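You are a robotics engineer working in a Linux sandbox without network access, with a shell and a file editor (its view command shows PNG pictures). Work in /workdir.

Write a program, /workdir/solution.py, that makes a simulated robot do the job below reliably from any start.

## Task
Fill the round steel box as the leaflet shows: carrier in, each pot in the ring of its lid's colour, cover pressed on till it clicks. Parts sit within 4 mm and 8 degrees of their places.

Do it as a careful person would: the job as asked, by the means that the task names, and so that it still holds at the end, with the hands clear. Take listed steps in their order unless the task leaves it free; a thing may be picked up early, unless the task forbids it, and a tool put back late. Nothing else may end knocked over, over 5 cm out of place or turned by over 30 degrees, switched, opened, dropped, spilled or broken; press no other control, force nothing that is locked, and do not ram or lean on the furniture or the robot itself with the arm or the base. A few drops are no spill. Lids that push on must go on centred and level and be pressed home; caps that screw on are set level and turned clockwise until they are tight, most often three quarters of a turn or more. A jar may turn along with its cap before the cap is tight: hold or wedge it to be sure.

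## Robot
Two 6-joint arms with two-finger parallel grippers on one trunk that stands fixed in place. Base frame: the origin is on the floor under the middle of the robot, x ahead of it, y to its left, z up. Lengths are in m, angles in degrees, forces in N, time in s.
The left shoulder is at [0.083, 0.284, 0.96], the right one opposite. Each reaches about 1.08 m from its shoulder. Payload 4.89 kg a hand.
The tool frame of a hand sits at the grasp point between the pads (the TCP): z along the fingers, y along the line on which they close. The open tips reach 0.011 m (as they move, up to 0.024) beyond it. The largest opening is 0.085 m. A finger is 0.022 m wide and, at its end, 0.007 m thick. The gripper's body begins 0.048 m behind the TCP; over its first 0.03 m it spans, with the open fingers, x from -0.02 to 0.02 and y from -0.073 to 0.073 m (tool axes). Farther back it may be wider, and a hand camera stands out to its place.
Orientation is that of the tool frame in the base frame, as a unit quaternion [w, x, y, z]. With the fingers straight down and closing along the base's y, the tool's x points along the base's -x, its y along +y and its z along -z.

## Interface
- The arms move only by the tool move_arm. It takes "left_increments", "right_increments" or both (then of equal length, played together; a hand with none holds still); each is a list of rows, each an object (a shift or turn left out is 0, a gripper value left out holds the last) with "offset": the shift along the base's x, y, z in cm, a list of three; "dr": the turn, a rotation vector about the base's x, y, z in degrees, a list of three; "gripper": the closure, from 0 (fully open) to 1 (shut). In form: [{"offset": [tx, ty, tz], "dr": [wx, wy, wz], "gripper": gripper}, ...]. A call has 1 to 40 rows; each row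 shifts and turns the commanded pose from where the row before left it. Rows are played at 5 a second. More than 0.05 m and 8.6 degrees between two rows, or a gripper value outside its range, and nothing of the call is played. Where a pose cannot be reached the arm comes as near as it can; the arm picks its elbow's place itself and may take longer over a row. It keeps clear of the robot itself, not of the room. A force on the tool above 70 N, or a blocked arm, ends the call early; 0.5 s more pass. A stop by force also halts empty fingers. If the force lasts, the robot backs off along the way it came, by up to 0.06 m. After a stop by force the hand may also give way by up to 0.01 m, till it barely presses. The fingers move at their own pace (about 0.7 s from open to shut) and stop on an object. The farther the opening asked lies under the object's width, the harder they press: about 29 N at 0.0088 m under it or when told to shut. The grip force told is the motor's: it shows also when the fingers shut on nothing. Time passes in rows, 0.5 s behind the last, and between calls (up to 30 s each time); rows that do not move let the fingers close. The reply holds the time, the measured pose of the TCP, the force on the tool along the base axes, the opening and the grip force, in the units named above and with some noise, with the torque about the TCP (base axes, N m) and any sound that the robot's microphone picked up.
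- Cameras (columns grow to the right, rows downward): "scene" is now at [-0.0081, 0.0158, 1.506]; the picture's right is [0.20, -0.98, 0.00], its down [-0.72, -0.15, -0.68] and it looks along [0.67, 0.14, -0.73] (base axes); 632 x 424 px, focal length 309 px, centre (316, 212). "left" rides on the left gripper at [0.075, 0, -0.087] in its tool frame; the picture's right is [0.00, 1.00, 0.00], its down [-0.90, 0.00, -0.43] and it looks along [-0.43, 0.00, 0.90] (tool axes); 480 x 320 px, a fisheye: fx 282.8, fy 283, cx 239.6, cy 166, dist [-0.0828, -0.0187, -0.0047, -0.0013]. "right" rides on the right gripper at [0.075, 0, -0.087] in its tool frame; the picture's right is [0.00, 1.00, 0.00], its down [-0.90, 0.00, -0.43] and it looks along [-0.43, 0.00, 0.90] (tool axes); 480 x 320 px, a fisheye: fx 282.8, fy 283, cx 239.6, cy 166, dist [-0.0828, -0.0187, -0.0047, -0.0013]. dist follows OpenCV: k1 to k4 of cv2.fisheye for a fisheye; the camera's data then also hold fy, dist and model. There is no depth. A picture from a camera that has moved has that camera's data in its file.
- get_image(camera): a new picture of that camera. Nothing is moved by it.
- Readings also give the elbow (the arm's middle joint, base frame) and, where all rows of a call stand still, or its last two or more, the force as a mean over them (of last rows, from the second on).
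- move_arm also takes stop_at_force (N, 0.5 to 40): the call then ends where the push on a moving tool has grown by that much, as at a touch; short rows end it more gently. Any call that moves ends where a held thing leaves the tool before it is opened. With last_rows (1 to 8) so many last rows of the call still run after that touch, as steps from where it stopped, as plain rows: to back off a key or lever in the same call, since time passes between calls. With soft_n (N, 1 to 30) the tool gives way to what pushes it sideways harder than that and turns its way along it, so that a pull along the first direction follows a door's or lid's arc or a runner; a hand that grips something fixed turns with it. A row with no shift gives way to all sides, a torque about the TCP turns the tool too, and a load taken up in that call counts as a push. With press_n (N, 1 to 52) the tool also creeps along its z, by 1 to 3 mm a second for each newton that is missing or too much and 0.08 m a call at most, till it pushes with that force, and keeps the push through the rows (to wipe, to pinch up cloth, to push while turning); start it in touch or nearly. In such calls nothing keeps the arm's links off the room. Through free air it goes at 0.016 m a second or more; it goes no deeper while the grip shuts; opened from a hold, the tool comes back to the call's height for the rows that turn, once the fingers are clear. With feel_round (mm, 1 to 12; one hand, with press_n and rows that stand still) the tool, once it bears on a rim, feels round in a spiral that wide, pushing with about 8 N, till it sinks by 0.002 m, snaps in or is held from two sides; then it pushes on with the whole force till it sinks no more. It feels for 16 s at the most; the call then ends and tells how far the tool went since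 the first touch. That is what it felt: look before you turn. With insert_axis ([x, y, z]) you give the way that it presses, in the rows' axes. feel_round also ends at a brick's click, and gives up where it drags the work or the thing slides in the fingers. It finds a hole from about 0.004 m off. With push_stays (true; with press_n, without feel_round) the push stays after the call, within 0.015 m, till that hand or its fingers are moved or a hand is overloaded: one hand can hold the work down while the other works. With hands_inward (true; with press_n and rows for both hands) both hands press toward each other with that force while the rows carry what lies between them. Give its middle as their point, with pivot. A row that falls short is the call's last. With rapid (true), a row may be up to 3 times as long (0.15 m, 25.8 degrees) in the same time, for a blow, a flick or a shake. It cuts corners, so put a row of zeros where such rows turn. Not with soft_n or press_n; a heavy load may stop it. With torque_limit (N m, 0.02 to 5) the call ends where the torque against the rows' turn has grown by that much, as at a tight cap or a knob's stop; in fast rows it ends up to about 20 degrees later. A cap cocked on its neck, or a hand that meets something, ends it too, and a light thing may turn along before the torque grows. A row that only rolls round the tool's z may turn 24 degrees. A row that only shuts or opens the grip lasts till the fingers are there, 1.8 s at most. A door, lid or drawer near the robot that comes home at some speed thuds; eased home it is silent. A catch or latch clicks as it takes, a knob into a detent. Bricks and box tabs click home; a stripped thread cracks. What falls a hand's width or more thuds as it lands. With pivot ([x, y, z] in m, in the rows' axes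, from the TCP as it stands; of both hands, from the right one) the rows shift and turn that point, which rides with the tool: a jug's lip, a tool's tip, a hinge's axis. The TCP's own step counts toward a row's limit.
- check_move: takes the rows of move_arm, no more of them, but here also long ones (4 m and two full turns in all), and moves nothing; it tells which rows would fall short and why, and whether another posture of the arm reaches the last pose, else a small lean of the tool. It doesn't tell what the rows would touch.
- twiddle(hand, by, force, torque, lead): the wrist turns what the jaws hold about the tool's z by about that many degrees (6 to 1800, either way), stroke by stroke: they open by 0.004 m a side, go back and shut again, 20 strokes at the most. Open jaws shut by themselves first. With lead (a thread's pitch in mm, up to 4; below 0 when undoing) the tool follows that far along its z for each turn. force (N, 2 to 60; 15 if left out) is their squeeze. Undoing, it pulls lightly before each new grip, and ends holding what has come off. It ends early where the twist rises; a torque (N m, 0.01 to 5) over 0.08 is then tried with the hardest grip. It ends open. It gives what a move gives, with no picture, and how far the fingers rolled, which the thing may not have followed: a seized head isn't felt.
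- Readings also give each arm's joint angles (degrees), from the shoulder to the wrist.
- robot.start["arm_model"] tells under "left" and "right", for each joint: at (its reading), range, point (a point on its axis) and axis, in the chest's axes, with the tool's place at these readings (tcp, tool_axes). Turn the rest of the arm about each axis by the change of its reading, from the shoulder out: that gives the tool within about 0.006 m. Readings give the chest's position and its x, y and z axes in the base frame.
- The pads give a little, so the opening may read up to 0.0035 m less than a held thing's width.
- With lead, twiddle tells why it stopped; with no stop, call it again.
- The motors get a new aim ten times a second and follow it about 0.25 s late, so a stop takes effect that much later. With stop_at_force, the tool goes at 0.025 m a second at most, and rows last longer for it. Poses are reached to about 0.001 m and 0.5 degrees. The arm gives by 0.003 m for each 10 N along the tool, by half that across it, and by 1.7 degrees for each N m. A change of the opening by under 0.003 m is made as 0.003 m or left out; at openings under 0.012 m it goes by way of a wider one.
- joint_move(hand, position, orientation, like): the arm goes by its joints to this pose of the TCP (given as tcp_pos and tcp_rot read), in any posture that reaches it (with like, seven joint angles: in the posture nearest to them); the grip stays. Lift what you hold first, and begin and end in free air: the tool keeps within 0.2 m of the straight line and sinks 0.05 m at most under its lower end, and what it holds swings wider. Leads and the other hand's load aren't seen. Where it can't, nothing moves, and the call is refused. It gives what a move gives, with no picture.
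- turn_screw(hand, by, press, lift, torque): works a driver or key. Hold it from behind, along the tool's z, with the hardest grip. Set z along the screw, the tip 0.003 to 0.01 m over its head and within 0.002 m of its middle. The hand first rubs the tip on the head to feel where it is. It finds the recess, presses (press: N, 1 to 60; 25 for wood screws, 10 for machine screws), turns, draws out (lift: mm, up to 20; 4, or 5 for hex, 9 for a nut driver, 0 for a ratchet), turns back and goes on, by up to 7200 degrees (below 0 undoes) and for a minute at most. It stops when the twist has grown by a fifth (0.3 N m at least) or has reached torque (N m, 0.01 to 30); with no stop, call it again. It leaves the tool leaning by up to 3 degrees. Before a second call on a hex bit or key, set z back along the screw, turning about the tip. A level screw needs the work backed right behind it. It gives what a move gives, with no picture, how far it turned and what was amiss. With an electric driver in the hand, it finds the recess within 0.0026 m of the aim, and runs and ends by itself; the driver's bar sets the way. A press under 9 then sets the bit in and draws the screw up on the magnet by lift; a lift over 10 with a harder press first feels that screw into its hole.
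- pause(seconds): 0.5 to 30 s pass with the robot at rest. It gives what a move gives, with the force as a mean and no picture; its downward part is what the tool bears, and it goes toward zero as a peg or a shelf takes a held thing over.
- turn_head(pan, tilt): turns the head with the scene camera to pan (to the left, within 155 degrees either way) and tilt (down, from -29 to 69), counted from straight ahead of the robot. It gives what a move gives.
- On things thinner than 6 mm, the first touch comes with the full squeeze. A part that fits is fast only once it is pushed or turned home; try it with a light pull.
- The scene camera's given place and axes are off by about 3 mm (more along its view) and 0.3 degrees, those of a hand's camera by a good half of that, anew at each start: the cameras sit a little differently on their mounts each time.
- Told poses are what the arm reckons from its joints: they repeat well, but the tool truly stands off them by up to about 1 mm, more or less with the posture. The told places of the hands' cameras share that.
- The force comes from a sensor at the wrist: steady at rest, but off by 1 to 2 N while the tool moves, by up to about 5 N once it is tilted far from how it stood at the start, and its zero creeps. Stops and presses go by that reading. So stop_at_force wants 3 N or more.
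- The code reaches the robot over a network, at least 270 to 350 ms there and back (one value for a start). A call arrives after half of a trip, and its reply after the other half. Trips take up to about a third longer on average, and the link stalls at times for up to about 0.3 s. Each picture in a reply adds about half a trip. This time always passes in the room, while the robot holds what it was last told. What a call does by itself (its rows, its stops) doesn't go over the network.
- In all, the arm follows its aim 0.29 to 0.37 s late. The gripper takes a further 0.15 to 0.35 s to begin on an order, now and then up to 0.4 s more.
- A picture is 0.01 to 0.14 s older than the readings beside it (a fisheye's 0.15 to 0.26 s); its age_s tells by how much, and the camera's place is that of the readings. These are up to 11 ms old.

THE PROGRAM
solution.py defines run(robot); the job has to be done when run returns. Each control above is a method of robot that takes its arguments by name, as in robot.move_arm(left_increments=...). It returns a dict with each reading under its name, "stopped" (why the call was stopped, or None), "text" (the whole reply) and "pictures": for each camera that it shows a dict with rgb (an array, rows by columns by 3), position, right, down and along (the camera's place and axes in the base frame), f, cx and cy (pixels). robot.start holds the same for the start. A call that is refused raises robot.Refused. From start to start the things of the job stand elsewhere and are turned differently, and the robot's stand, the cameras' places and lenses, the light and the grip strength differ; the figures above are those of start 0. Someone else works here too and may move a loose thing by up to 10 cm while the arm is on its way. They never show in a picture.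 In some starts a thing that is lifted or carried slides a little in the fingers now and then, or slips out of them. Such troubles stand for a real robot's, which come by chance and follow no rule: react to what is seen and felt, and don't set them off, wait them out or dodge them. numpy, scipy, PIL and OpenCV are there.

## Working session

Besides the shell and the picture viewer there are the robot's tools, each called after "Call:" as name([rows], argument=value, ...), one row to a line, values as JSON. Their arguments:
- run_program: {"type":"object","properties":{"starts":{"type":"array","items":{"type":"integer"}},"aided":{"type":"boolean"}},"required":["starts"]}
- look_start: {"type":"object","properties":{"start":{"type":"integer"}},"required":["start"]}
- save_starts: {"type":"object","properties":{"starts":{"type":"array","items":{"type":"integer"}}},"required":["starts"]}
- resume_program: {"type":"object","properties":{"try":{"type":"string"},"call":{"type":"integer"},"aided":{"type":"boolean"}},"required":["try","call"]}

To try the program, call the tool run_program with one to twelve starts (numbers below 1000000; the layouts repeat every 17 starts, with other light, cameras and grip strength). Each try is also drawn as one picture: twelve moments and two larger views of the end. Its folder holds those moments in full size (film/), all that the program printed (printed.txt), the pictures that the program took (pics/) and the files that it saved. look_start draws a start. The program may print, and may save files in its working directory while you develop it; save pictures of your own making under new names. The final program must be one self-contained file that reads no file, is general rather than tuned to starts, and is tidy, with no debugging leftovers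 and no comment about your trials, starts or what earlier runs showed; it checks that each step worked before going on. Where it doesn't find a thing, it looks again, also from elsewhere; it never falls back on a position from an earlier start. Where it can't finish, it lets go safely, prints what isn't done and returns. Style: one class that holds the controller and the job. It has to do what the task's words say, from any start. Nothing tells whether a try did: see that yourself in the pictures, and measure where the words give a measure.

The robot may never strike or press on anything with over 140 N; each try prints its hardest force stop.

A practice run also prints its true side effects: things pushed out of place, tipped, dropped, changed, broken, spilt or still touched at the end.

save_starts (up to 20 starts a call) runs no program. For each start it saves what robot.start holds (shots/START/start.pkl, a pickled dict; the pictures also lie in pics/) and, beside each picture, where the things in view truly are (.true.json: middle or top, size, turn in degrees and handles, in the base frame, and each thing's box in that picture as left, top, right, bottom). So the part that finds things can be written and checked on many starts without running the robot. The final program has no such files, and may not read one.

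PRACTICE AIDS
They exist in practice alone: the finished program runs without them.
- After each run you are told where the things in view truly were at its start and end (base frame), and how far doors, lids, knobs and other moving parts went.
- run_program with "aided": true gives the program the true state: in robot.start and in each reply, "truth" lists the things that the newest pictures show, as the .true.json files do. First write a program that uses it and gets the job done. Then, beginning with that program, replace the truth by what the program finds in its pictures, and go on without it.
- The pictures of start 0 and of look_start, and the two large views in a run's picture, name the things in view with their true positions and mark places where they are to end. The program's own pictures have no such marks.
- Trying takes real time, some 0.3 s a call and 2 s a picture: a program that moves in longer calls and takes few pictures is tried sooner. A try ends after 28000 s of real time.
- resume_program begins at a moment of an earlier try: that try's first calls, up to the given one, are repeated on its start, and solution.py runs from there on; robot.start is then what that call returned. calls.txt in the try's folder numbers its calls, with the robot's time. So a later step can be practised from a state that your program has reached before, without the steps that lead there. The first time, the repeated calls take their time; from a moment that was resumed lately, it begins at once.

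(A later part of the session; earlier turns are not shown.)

View /workdir/m0.png

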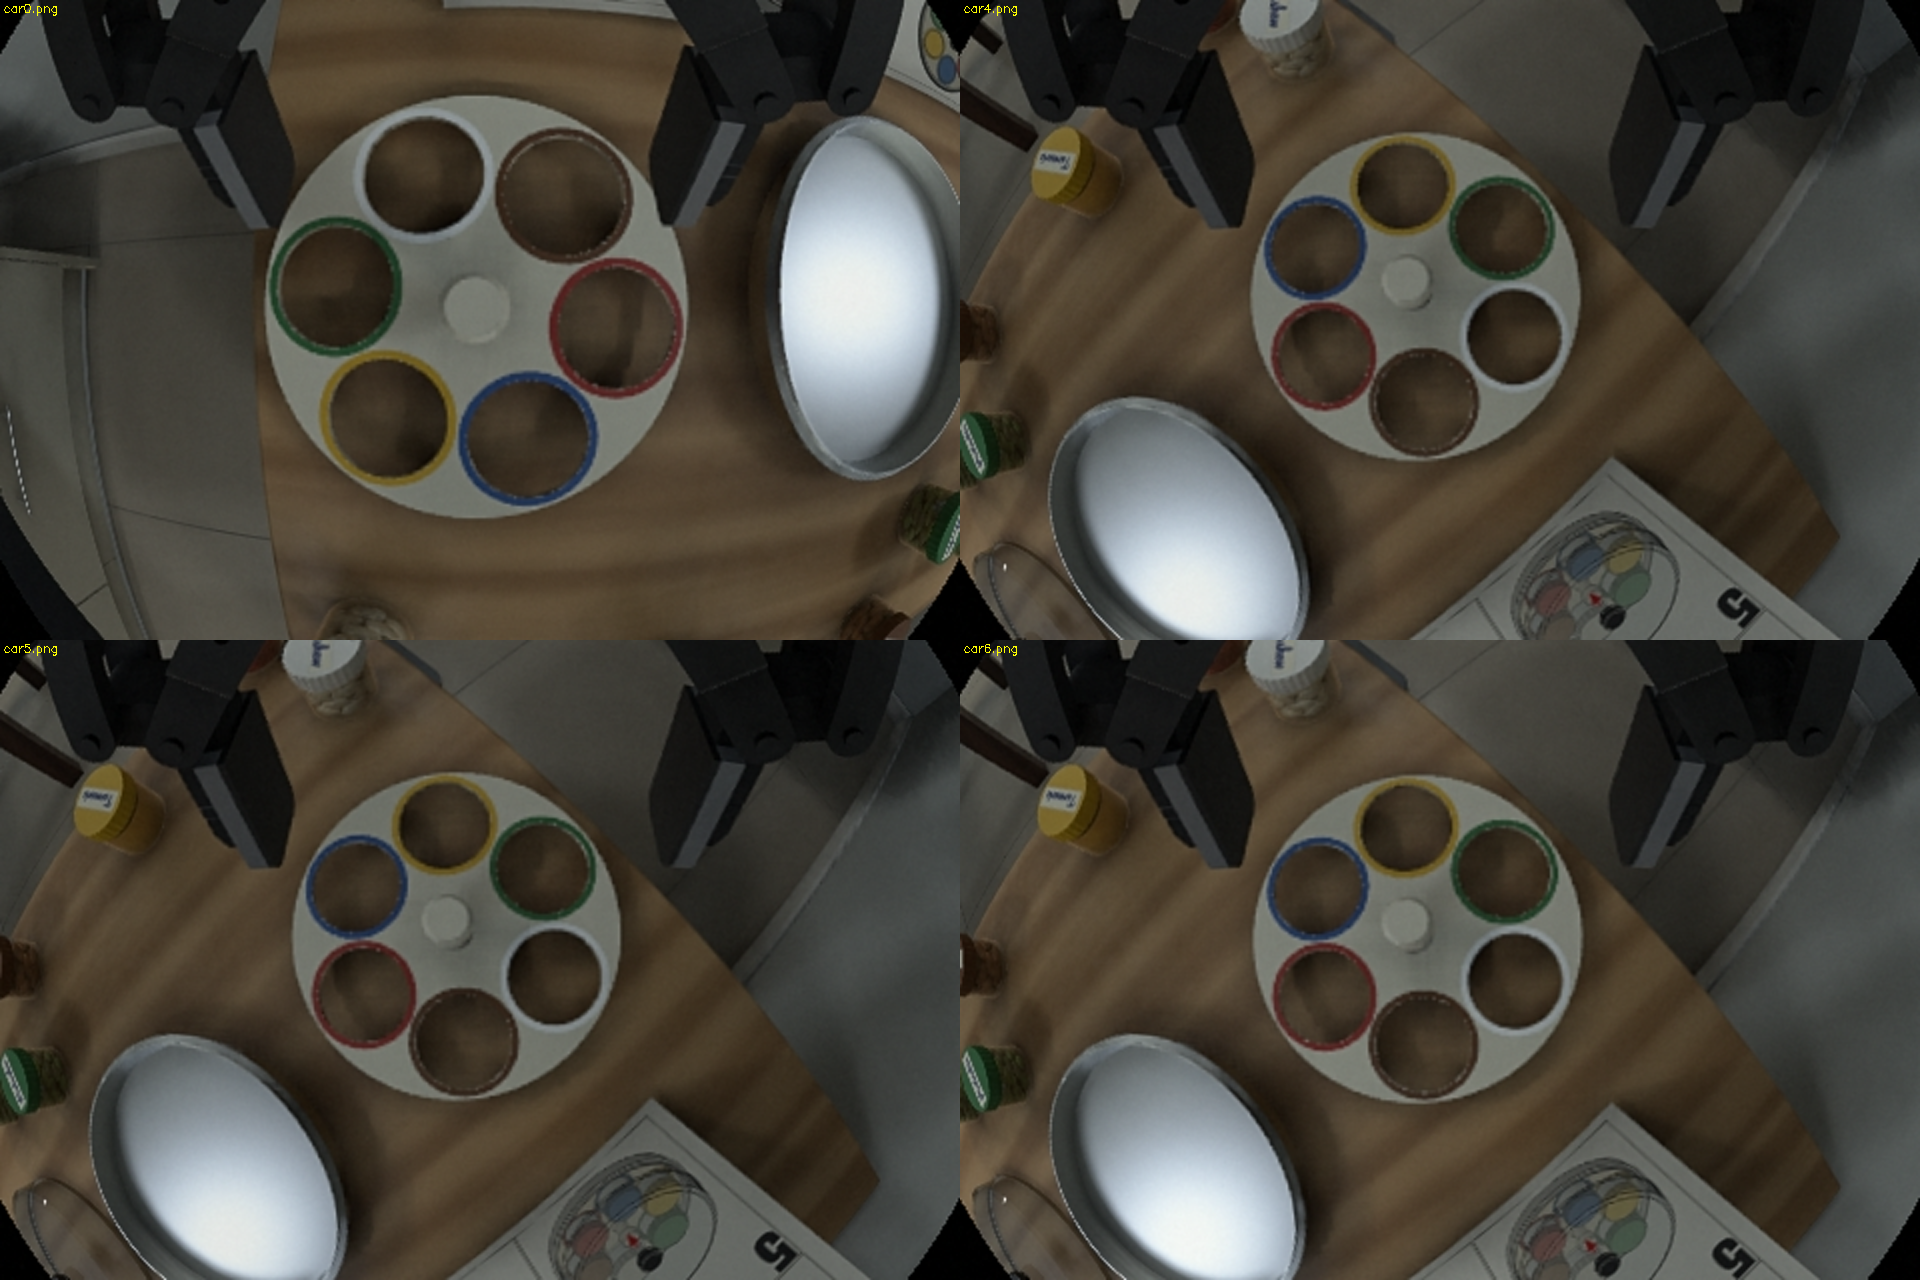

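View /workdir/m1.png

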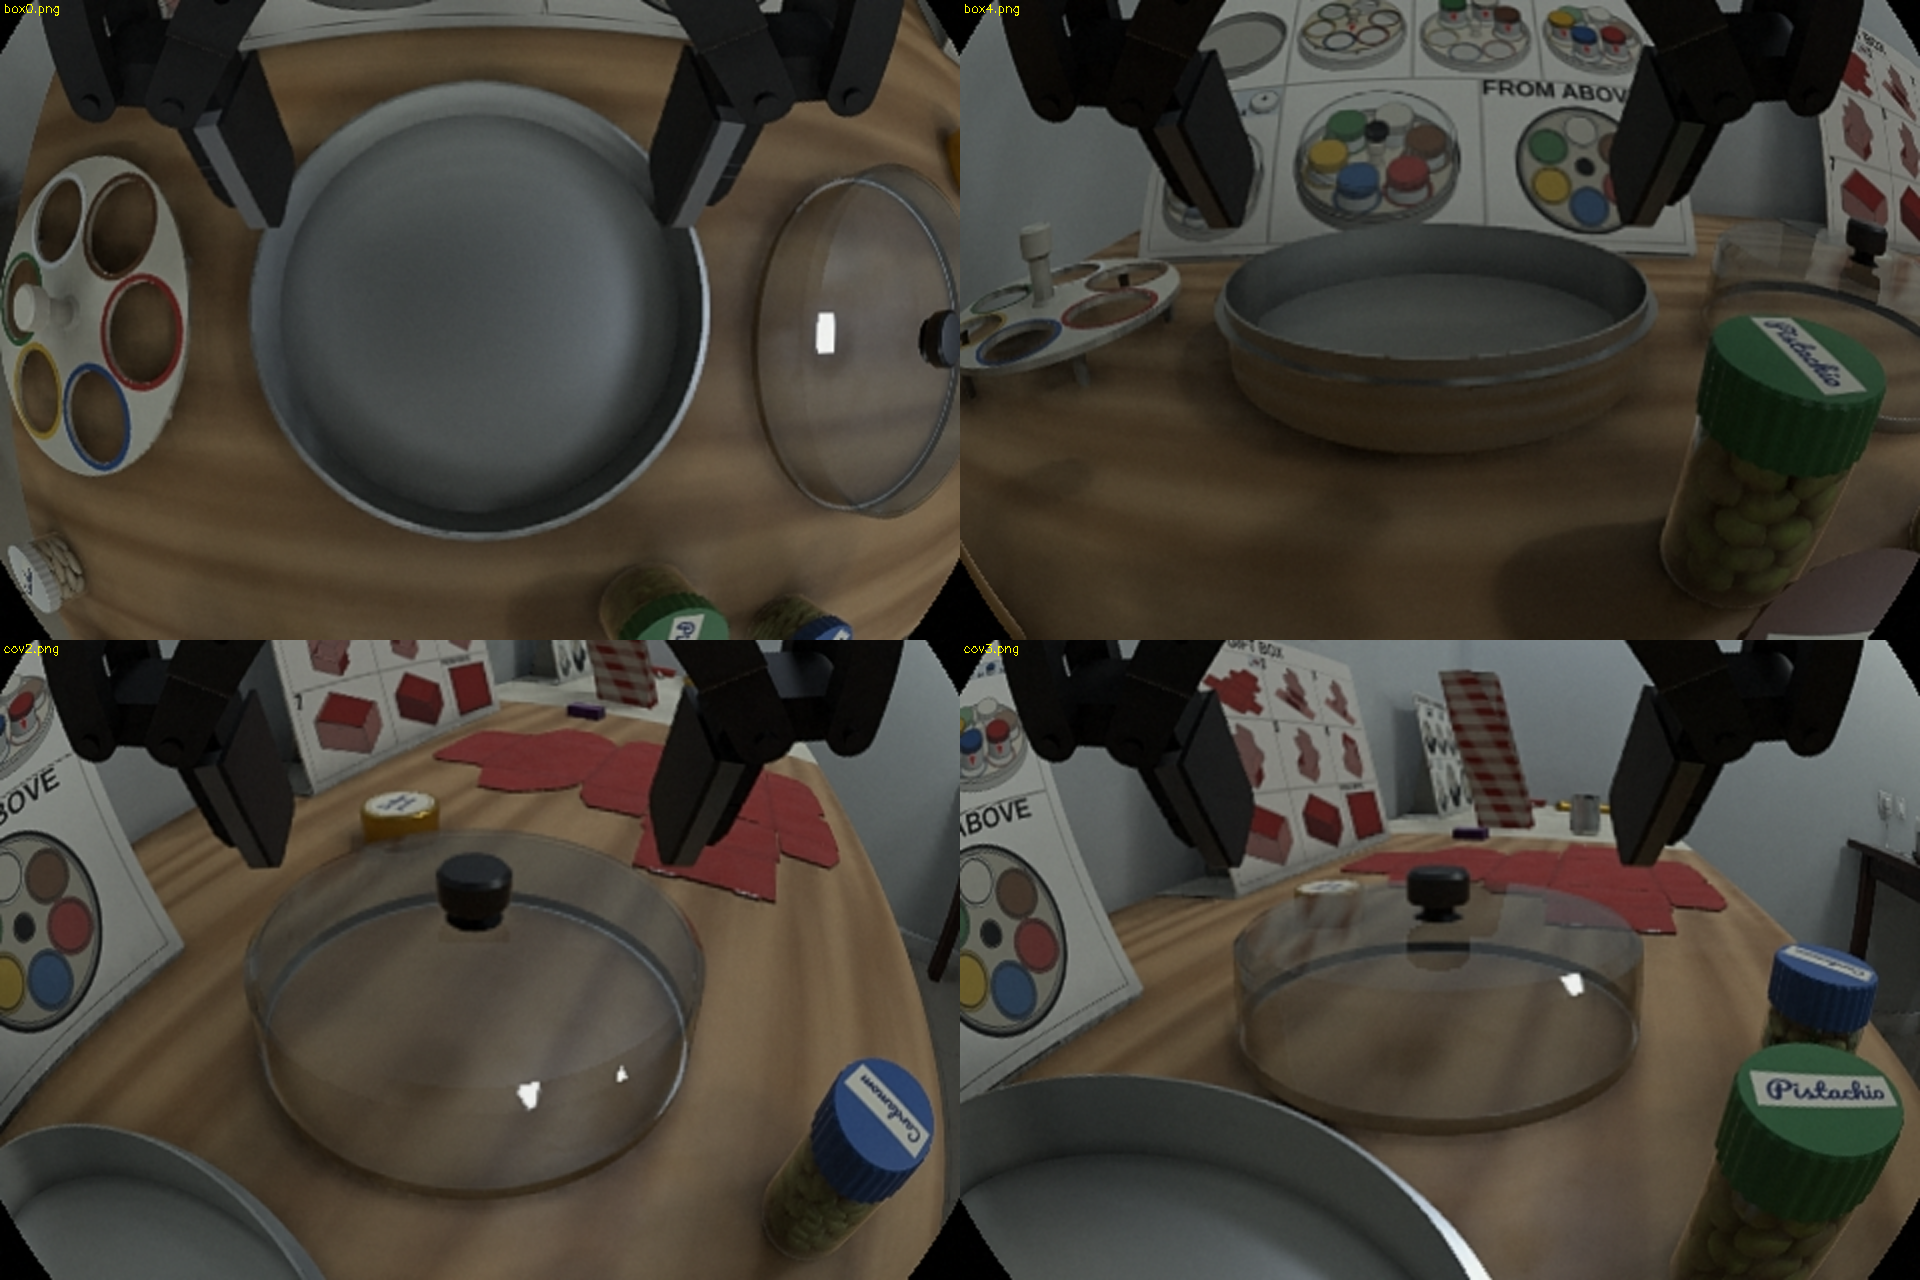

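View /workdir/m2.png

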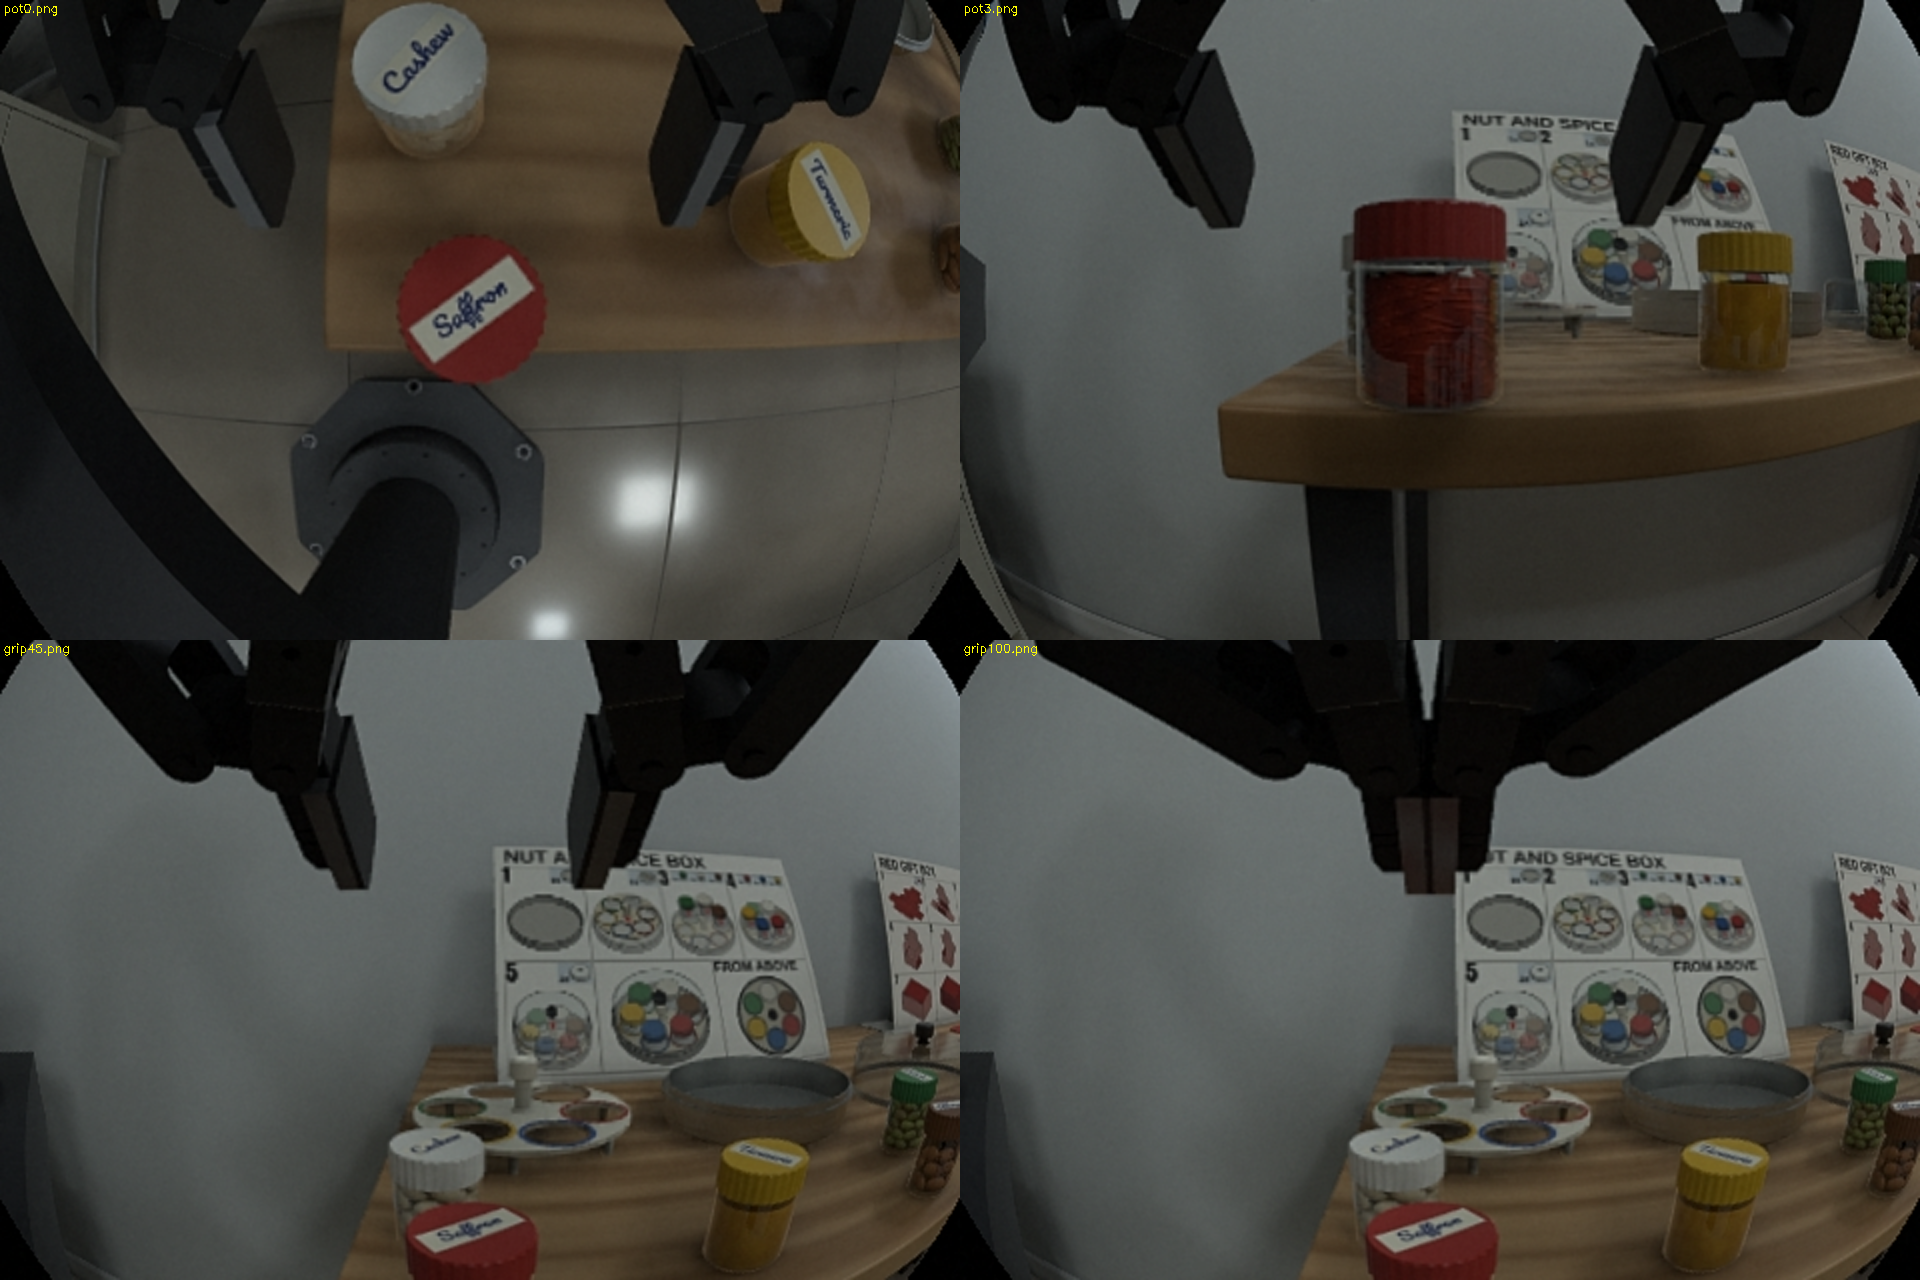

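```bash
cd /workdir; head -24 runs/004_start1/printed.txt | cut -c1-200; cat > dev/vis.py <<'EOF'
import numpy as np, cv2, pickle, json
from scipy.spatial.transform import Rotation as Rot
from scipy.optimize import least_squares
from scipy import ndimage as ndi
def quatR(q): return Rot.from_quat([q[1],q[2],q[3],q[0]]).as_matrix()
def load(f): return pickle.load(open(f,'rb'))
def proj(pic,P,corr=None):
    R=np.array([pic['right'],pic['down'],pic['along']]); 
    c=(np.asarray(P)-np.array(pic['position']))@R.T
    if corr is not None:
        c=(c-corr[:3])@Rot.from_rotvec(corr[3:6]).as_matrix()
    if pic.get('model')=='fisheye':
        r=np.hypot(c[...,0],c[...,1])+1e-12; th=np.arctan2(r,c[...,2]); k=pic['dist']; t2=th*th
        d=th*(1+t2*(k[0]+t2*(k[1]+t2*(k[2]+t2*k[3]))))/r
        if corr is not None and len(corr)>6:
            d=d*(1+corr[6]); 
        return np.stack([pic['cx']+pic['f']*d*c[...,0],pic['cy']+pic['fy']*d*c[...,1]],-1)
    return np.stack([pic['cx']+pic['f']*c[...,0]/c[...,2],pic['cy']+pic['f']*c[...,1]/c[...,2]],-1)
def rect(pic,c,z,half,res,corr=None):
    g=np.arange(-half,half+1e-9,res); X,Y=np.meshgrid(c[0]+g,c[1]-g)
    uv=proj(pic,np.stack([X,Y,np.full_like(X,z)],-1),corr).astype(np.float32)
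    return cv2.remap(pic['rgb'],uv[...,0],uv[...,1],cv2.INTER_CUBIC)
def circ(c,r,n=120):
    a=np.linspace(0,2*np.pi,n,endpoint=False)
    return np.stack([c[0]+r*np.cos(a),c[1]+r*np.sin(a),np.full(n,c[2])],-1)
def draw(pic,circles,sc=3,corr=None,gain=1.0):
    im=cv2.resize(np.clip(pic['rgb'][:,:,::-1]*gain,0,255).astype(np.uint8),None,fx=sc,fy=sc,interpolation=cv2.INTER_CUBIC)
    for c,r in circles:
        for u in proj(pic,circ(c,r,90),corr):
            cv2.circle(im,(int((u[0]+.5)*sc),int((u[1]+.5)*sc)),1,(255,0,255),-1)
    return im
EOF
cat > dev/t1.py <<'EOF'
import sys; sys.path.insert(0,'/workdir/dev')
from vis import *
ims=[]
for z in (0.756,0.76,0.764):
    row=[]
    for f in ['004_start1/car0','004_start1/car1','004_start1/car2','004_start1/car4']:
        d=load(f'/workdir/runs/{f}.pkl'); c=d['truth']['pot carrier']['centre']
        im=rect(d['pic'],c,z,0.1,0.0005)[:,:,::-1].copy()
        im=np.clip(im*1.6,0,255).astype(np.uint8)
        cv2.circle(im,(200,200),170,(255,0,255),1)
        row.append(im)
    ims.append(np.hstack(row))
cv2.imwrite('/workdir/m0.png',np.vstack(ims))
d=load('/workdir/runs/004_start1/car0.pkl')
for f in ['003_start0/carrier0','004_start1/car0','004_start1/car1']:
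    d=load(f'/workdir/runs/{f}.pkl');p=d['pic']; R=quatR(d['last']['left_tcp_rot']); t=np.array(d['last']['left_tcp_pos'])
    print((p['position']-t)@R, p['right']@R,p['down']@R,p['along']@R,p['f'],p['fy'],p['cx'],p['cy'],p['dist'])
for s in range(17):
    st=load(f'/workdir/shots/{s}/start.pkl')
    for h in ('left','right'):
        p=st['pictures'][h];R=quatR(st[h+'_tcp_rot']); t=np.array(st[h+'_tcp_pos'])
        print(s,h,np.round((p['position']-t)@R,4), np.round(p['along']@R,3),np.round(p['right']@R,3),p['f'],p['cx'],p['cy'],p['dist'],p['rgb'].shape,st['pictures']['scene']['rgb'].shape, st['pictures']['scene'].get('dist'))
EOF
python3 dev/t1.py
```

```text
go right [ 0.5  -0.45  1.05] err mm [0.  0.4 0.4] ang [ 0.   -0.11  0.  ] None t 2.2 F [0.4, -0.2, -0.4] w 0.0853 pics []
go left [0.45 0.2  1.05] err mm [-0.6  0.3  0.1] ang [0. 0. 0.] None t 4.6 F [0.3, -0.1, 0.2] w 0.0853 pics []
go left [0.5484 0.3344 0.8612] err mm [ 0.1  0.3 -0.5] ang [-0.12  0.06 -0.17] None t 7.3 F [-1.1, -1.0, 0.9] w 0.0853 pics []
go left [0.5485 0.3347 0.93  ] err mm [ 0.1 -0.1  0.9] ang [0. 0. 0.] None t 9.5 F [-0.7, -0.7, 1.0] w 0.0853 pics []
go left [0.5112 0.3288 0.8635] err mm [ 0.1 -0.8 -0.1] ang [0.03 0.18 0.3 ] None t 13.2 F [0.5, 1.2, 1.0] w 0.0853 pics []
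go left [0.5113 0.328  0.93  ] err mm [ 0.   0.2 -0.3] ang [0. 0. 0.] None t 15.3 F [0.5, 0.4, 0.7] w 0.0853 pics []
go left [0.5428 0.2972 0.8635] err mm [-23.1  25.7  49. ] ang [-3.2000e-01 -4.0000e-02 -1.3432e+02] None t 17.7 F [1.1, 1.1, 0.6] w 0.0853 pics []
go left [0.5197 0.3229 0.93  ] err mm [ 0.1 -0.1  0.5] ang [ 0.02  0.   -0.11] None t 19.6 F [1.1, 1.6, -0.1] w 0.0853 pics []
go left [0.5194 0.292  0.8635] err mm [ 0.  31.9 66.2] ang [ -0.22   0.13 -69.44] None t 20.8 F [1.3, 0.8, 0.5] w 0.0853 pics []
go left [0.5194 0.3239 0.93  ] err mm [-0.1 -0.1 -0.3] ang [0. 0. 0.] None t 22.7 F [1.0, 0.9, 0.4] w 0.0853 pics []
go left [0.5209 0.313  0.8565] err mm [-1.8 11.8 73.2] ang [  30.82   -0.   -176.76] None t 23.9 F [1.6, 0.8, 0.6] w 0.0853 pics []
go left [0.5191 0.3248 0.93  ] err mm [ 0.   0.  -0.3] ang [0. 0. 0.] None t 25.8 F [1.6, 0.7, 0.4] w 0.0853 pics []
go left [0.4732 0.3441 0.8428] err mm [ 45.6 -18.2  87. ] ang [  69.82  -18.69 -134.  ] None t 27.0 F [1.1, 0.9, 0.4] w 0.0853 pics []
go left [0.5188 0.3259 0.93  ] err mm [ 0.   0.  -0.3] ang [0. 0. 0.] None t 28.9 F [1.1, 0.9, 0.7] w 0.0853 pics []
go left [0.4477 0.3923 0.8225] err mm [ 70.8 -65.3 107. ] ang [  84.21  -34.92 -109.72] None t 30.1 F [1.0, 0.8, 0.5] w 0.0853 pics []
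go left [0.5185 0.327  0.93  ] err mm [ 0.   0.  -0.4] ang [0. 0. 0.] None t 32.0 F [0.7, 0.8, 0.5] w 0.0853 pics []
go left [0.6956 0.1796 0.8684] err mm [-1.1  0.   0.4] ang [ 0.09  0.36 -0.11] None t 37.0 F [-1.0, -0.8, 0.8] w 0.0853 pics []
go left [0.6945 0.1796 0.93  ] err mm [ 0.1  0.1 -0.2] ang [-0.12 -0.29  0.05] None t 39.1 F [-0.7, -0.6, -0.2] w 0.0853 pics []
go left [0.6817 0.1643 0.8703] err mm [-0.3  0.1 -0.4] ang [ 0.22 -0.03 -0.11] None t 42.8 F [-0.4, -0.6, 0.4] w 0.0853 pics []
go left [0.6814 0.1644 0.93  ] err mm [ 0.3 -0.1  0.7] ang [-0.04 -0.11 -0.  ] None t 45.0 F [-0.3, -0.3, -0.2] w 0.0853 pics []
go left [0.6773 0.1752 0.8698] err mm [ 0.6 -1.1  0.4] ang [ 0.21 -0.35  0.11] None t 50.4 F [0.6, 0.5, 0.1] w 0.0853 pics []
go left [0.6779 0.1741 0.93  ] err mm [-0.5  0.   0. ] ang [ 0.01 -0.01 -0.09] None t 52.5 F [0.7, 0.4, 0.3] w 0.0853 pics []
go left [0.63   0.114  0.8444] err mm [ 0.8 -0.  -0.6] ang [0.15 0.16 0.44] None t 56.0 F [1.3, 1.2, 0.1] w 0.0853 pics []
go left [0.6308 0.114  0.93  ] err mm [ 0.3  0.  -0.1] ang [-0.16 -0.19 -0.07] None t 58.4 F [1.4, 1.4, 0.1] w 0.0853 pics []
[ 0.07247349 -0.00062875 -0.08670766] [-0.00122698  0.99999069 -0.00185302] [-0.90318798 -0.00190809 -0.42944448] [-0.42935302  0.00117101  0.90309292] 282.8 283.0 239.6 166.0 [-0.0828 -0.0187 -0.0047 -0.0013]
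[ 0.07567954  0.00137593 -0.0861424 ] [-1.09004253e-04  9.99995542e-01 -6.27901258e-04] [-9.02872608e-01 -3.67488250e-04 -4.29907814e-01] [-4.29847703e-01  5.27583052e-04  9.02906182e-01] 282.8 283.0 239.6 166.0 [-0.0828 -0.0187 -0.0047 -0.0013]
[ 0.0734482   0.0008918  -0.08719649] [-3.08125252e-04  1.00000371e+00 -1.46084847e-03] [-9.02823931e-01 -8.95403881e-04 -4.30068119e-01] [-0.43003837  0.00117262  0.902798  ] 282.8 283.0 239.6 166.0 [-0.0828 -0.0187 -0.0047 -0.0013]
0 left [ 0.073   0.0013 -0.0863] [-0.43  -0.001  0.902] [-0.002  1.     0.   ] 282.8 239.6 166.0 [-0.0828 -0.0187 -0.0047 -0.0013] (320, 480, 3) (424, 632, 3) None
0 right [ 0.0757  0.0001 -0.0866] [-0.43  -0.     0.903] [-0.001  1.    -0.001] 282.8 239.6 166.0 [-0.0828 -0.0187 -0.0047 -0.0013] (320, 480, 3) (424, 632, 3) None
1 left [ 0.0766  0.0003 -0.0864] [-0.429 -0.001  0.903] [-0.001  1.     0.   ] 282.8 239.6 166.0 [-0.0828 -0.0187 -0.0047 -0.0013] (320, 480, 3) (424, 632, 3) None
1 right [ 0.0748 -0.0003 -0.0868] [-0.429 -0.     0.903] [0. 1. 0.] 282.8 239.6 166.0 [-0.0828 -0.0187 -0.0047 -0.0013] (320, 480, 3) (424, 632, 3) None
2 left [ 0.0736  0.0016 -0.0865] [-0.43   0.     0.903] [-0.  1. -0.] 282.8 239.6 166.0 [-0.0828 -0.0187 -0.0047 -0.0013] (320, 480, 3) (424, 632, 3) None
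2 right [ 0.0757  0.0001 -0.0866] [-0.431 -0.001  0.902] [0.    1.    0.001] 282.8 239.6 166.0 [-0.0828 -0.0187 -0.0047 -0.0013] (320, 480, 3) (424, 632, 3) None
3 left [ 0.076   0.0017 -0.0859] [-0.43   0.001  0.903] [ 0.002  1.    -0.   ] 282.8 239.6 166.0 [-0.0828 -0.0187 -0.0047 -0.0013] (320, 480, 3) (424, 632, 3) None
3 right [ 0.0756 -0.0003 -0.0868] [-0.431  0.001  0.903] [-0.     1.    -0.001] 282.8 239.6 166.0 [-0.0828 -0.0187 -0.0047 -0.0013] (320, 480, 3) (424, 632, 3) None
4 left [ 0.0741 -0.0016 -0.0863] [-0.431  0.     0.902] [-0.  1. -0.] 282.8 239.6 166.0 [-0.0828 -0.0187 -0.0047 -0.0013] (320, 480, 3) (424, 632, 3) None
4 right [ 0.075   0.0003 -0.087 ] [-0.43   0.     0.903] [ 0.  1. -0.] 282.8 239.6 166.0 [-0.0828 -0.0187 -0.0047 -0.0013] (320, 480, 3) (424, 632, 3) None
5 left [ 0.0739 -0.0013 -0.0862] [-0.43   0.     0.903] [-0.001  1.    -0.   ] 282.8 239.6 166.0 [-0.0828 -0.0187 -0.0047 -0.0013] (320, 480, 3) (424, 632, 3) None
5 right [ 0.0751  0.0005 -0.087 ] [-0.43   0.001  0.903] [ 0.     1.    -0.001] 282.8 239.6 166.0 [-0.0828 -0.0187 -0.0047 -0.0013] (320, 480, 3) (424, 632, 3) None
6 left [ 0.0749 -0.0015 -0.0866] [-0.429  0.     0.903] [-0.  1. -0.] 282.8 239.6 166.0 [-0.0828 -0.0187 -0.0047 -0.0013] (320, 480, 3) (424, 632, 3) None
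6 right [ 0.0747 -0.     -0.087 ] [-0.429 -0.001  0.903] [-0.     1.     0.001] 282.8 239.6 166.0 [-0.0828 -0.0187 -0.0047 -0.0013] (320, 480, 3) (424, 632, 3) None
7 left [ 0.0733 -0.0011 -0.0863] [-0.429  0.001  0.903] [ 0.001  1.    -0.   ] 282.8 239.6 166.0 [-0.0828 -0.0187 -0.0047 -0.0013] (320, 480, 3) (424, 632, 3) None
7 right [ 0.075   0.0006 -0.0865] [-0.429  0.001  0.903] [-0.     1.    -0.001] 282.8 239.6 166.0 [-0.0828 -0.0187 -0.0047 -0.0013] (320, 480, 3) (424, 632, 3) None
8 left [ 0.0768 -0.     -0.0865] [-0.431  0.001  0.902] [-0.001  1.    -0.001] 282.8 239.6 166.0 [-0.0828 -0.0187 -0.0047 -0.0013] (320, 480, 3) (424, 632, 3) None
8 right [ 0.0746 -0.0003 -0.0868] [-0.43   0.001  0.903] [ 0.001  1.    -0.001] 282.8 239.6 166.0 [-0.0828 -0.0187 -0.0047 -0.0013] (320, 480, 3) (424, 632, 3) None
9 left [ 0.0768 -0.0004 -0.0865] [-0.43   0.     0.903] [ 0.  1. -0.] 282.8 239.6 166.0 [-0.0828 -0.0187 -0.0047 -0.0013] (320, 480, 3) (424, 632, 3) None
9 right [ 0.0746 -0.0001 -0.087 ] [-0.43   0.     0.903] [0.001 1.    0.   ] 282.8 239.6 166.0 [-0.0828 -0.0187 -0.0047 -0.0013] (320, 480, 3) (424, 632, 3) None
10 left [ 0.075   0.0021 -0.0861] [-0.43   0.001  0.903] [ 0.001  1.    -0.001] 282.8 239.6 166.0 [-0.0828 -0.0187 -0.0047 -0.0013] (320, 480, 3) (424, 632, 3) None
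10 right [ 0.0756 -0.0001 -0.0866] [-0.43   0.     0.903] [0.001 1.    0.   ] 282.8 239.6 166.0 [-0.0828 -0.0187 -0.0047 -0.0013] (320, 480, 3) (424, 632, 3) None
11 left [ 0.0772  0.     -0.0864] [-0.431 -0.002  0.902] [-0.001  1.     0.002] 282.8 239.6 166.0 [-0.0828 -0.0187 -0.0047 -0.0013] (320, 480, 3) (424, 632, 3) None
11 right [ 0.0745 -0.0005 -0.0865] [-0.431 -0.002  0.902] [-0.002  1.     0.001] 282.8 239.6 166.0 [-0.0828 -0.0187 -0.0047 -0.0013] (320, 480, 3) (424, 632, 3) None
12 left [ 0.0757 -0.0018 -0.0867] [-0.431 -0.     0.902] [0.    1.    0.001] 282.8 239.6 166.0 [-0.0828 -0.0187 -0.0047 -0.0013] (320, 480, 3) (424, 632, 3) None
12 right [ 0.0747  0.0001 -0.0867] [-0.431 -0.001  0.902] [-0.001  1.     0.001] 282.8 239.6 166.0 [-0.0828 -0.0187 -0.0047 -0.0013] (320, 480, 3) (424, 632, 3) None
13 left [ 0.0741  0.0004 -0.0867] [-0.431  0.002  0.902] [ 0.     1.    -0.002] 282.8 239.6 166.0 [-0.0828 -0.0187 -0.0047 -0.0013] (320, 480, 3) (424, 632, 3) None
13 right [ 0.0752  0.0003 -0.087 ] [-0.43   0.002  0.903] [ 0.001  1.    -0.002] 282.8 239.6 166.0 [-0.0828 -0.0187 -0.0047 -0.0013] (320, 480, 3) (424, 632, 3) None
14 left [ 0.077  -0.0004 -0.0863] [-0.433  0.     0.901] [0.002 1.    0.001] 282.8 239.6 166.0 [-0.0828 -0.0187 -0.0047 -0.0013] (320, 480, 3) (424, 632, 3) None
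14 right [ 0.0744 -0.0008 -0.0868] [-0.432  0.001  0.902] [ 0.002  1.    -0.   ] 282.8 239.6 166.0 [-0.0828 -0.0187 -0.0047 -0.0013] (320, 480, 3) (424, 632, 3) None
15 left [ 0.0736 -0.0007 -0.0863] [-0.429 -0.     0.903] [0.001 1.    0.   ] 282.8 239.6 166.0 [-0.0828 -0.0187 -0.0047 -0.0013] (320, 480, 3) (424, 632, 3) None
15 right [ 0.0749  0.0005 -0.0867] [-0.428  0.001  0.904] [ 0.001  1.    -0.   ] 282.8 239.6 166.0 [-0.0828 -0.0187 -0.0047 -0.0013] (320, 480, 3) (424, 632, 3) None
16 left [ 0.074   0.0012 -0.0866] [-0.43   0.     0.903] [ 0.  1. -0.] 282.8 239.6 166.0 [-0.0828 -0.0187 -0.0047 -0.0013] (320, 480, 3) (424, 632, 3) None
16 right [ 0.0757  0.0005 -0.0869] [-0.432 -0.     0.902] [-0.001  1.    -0.   ] 282.8 239.6 166.0 [-0.0828 -0.0187 -0.0047 -0.0013] (320, 480, 3) (424, 632, 3) None
```

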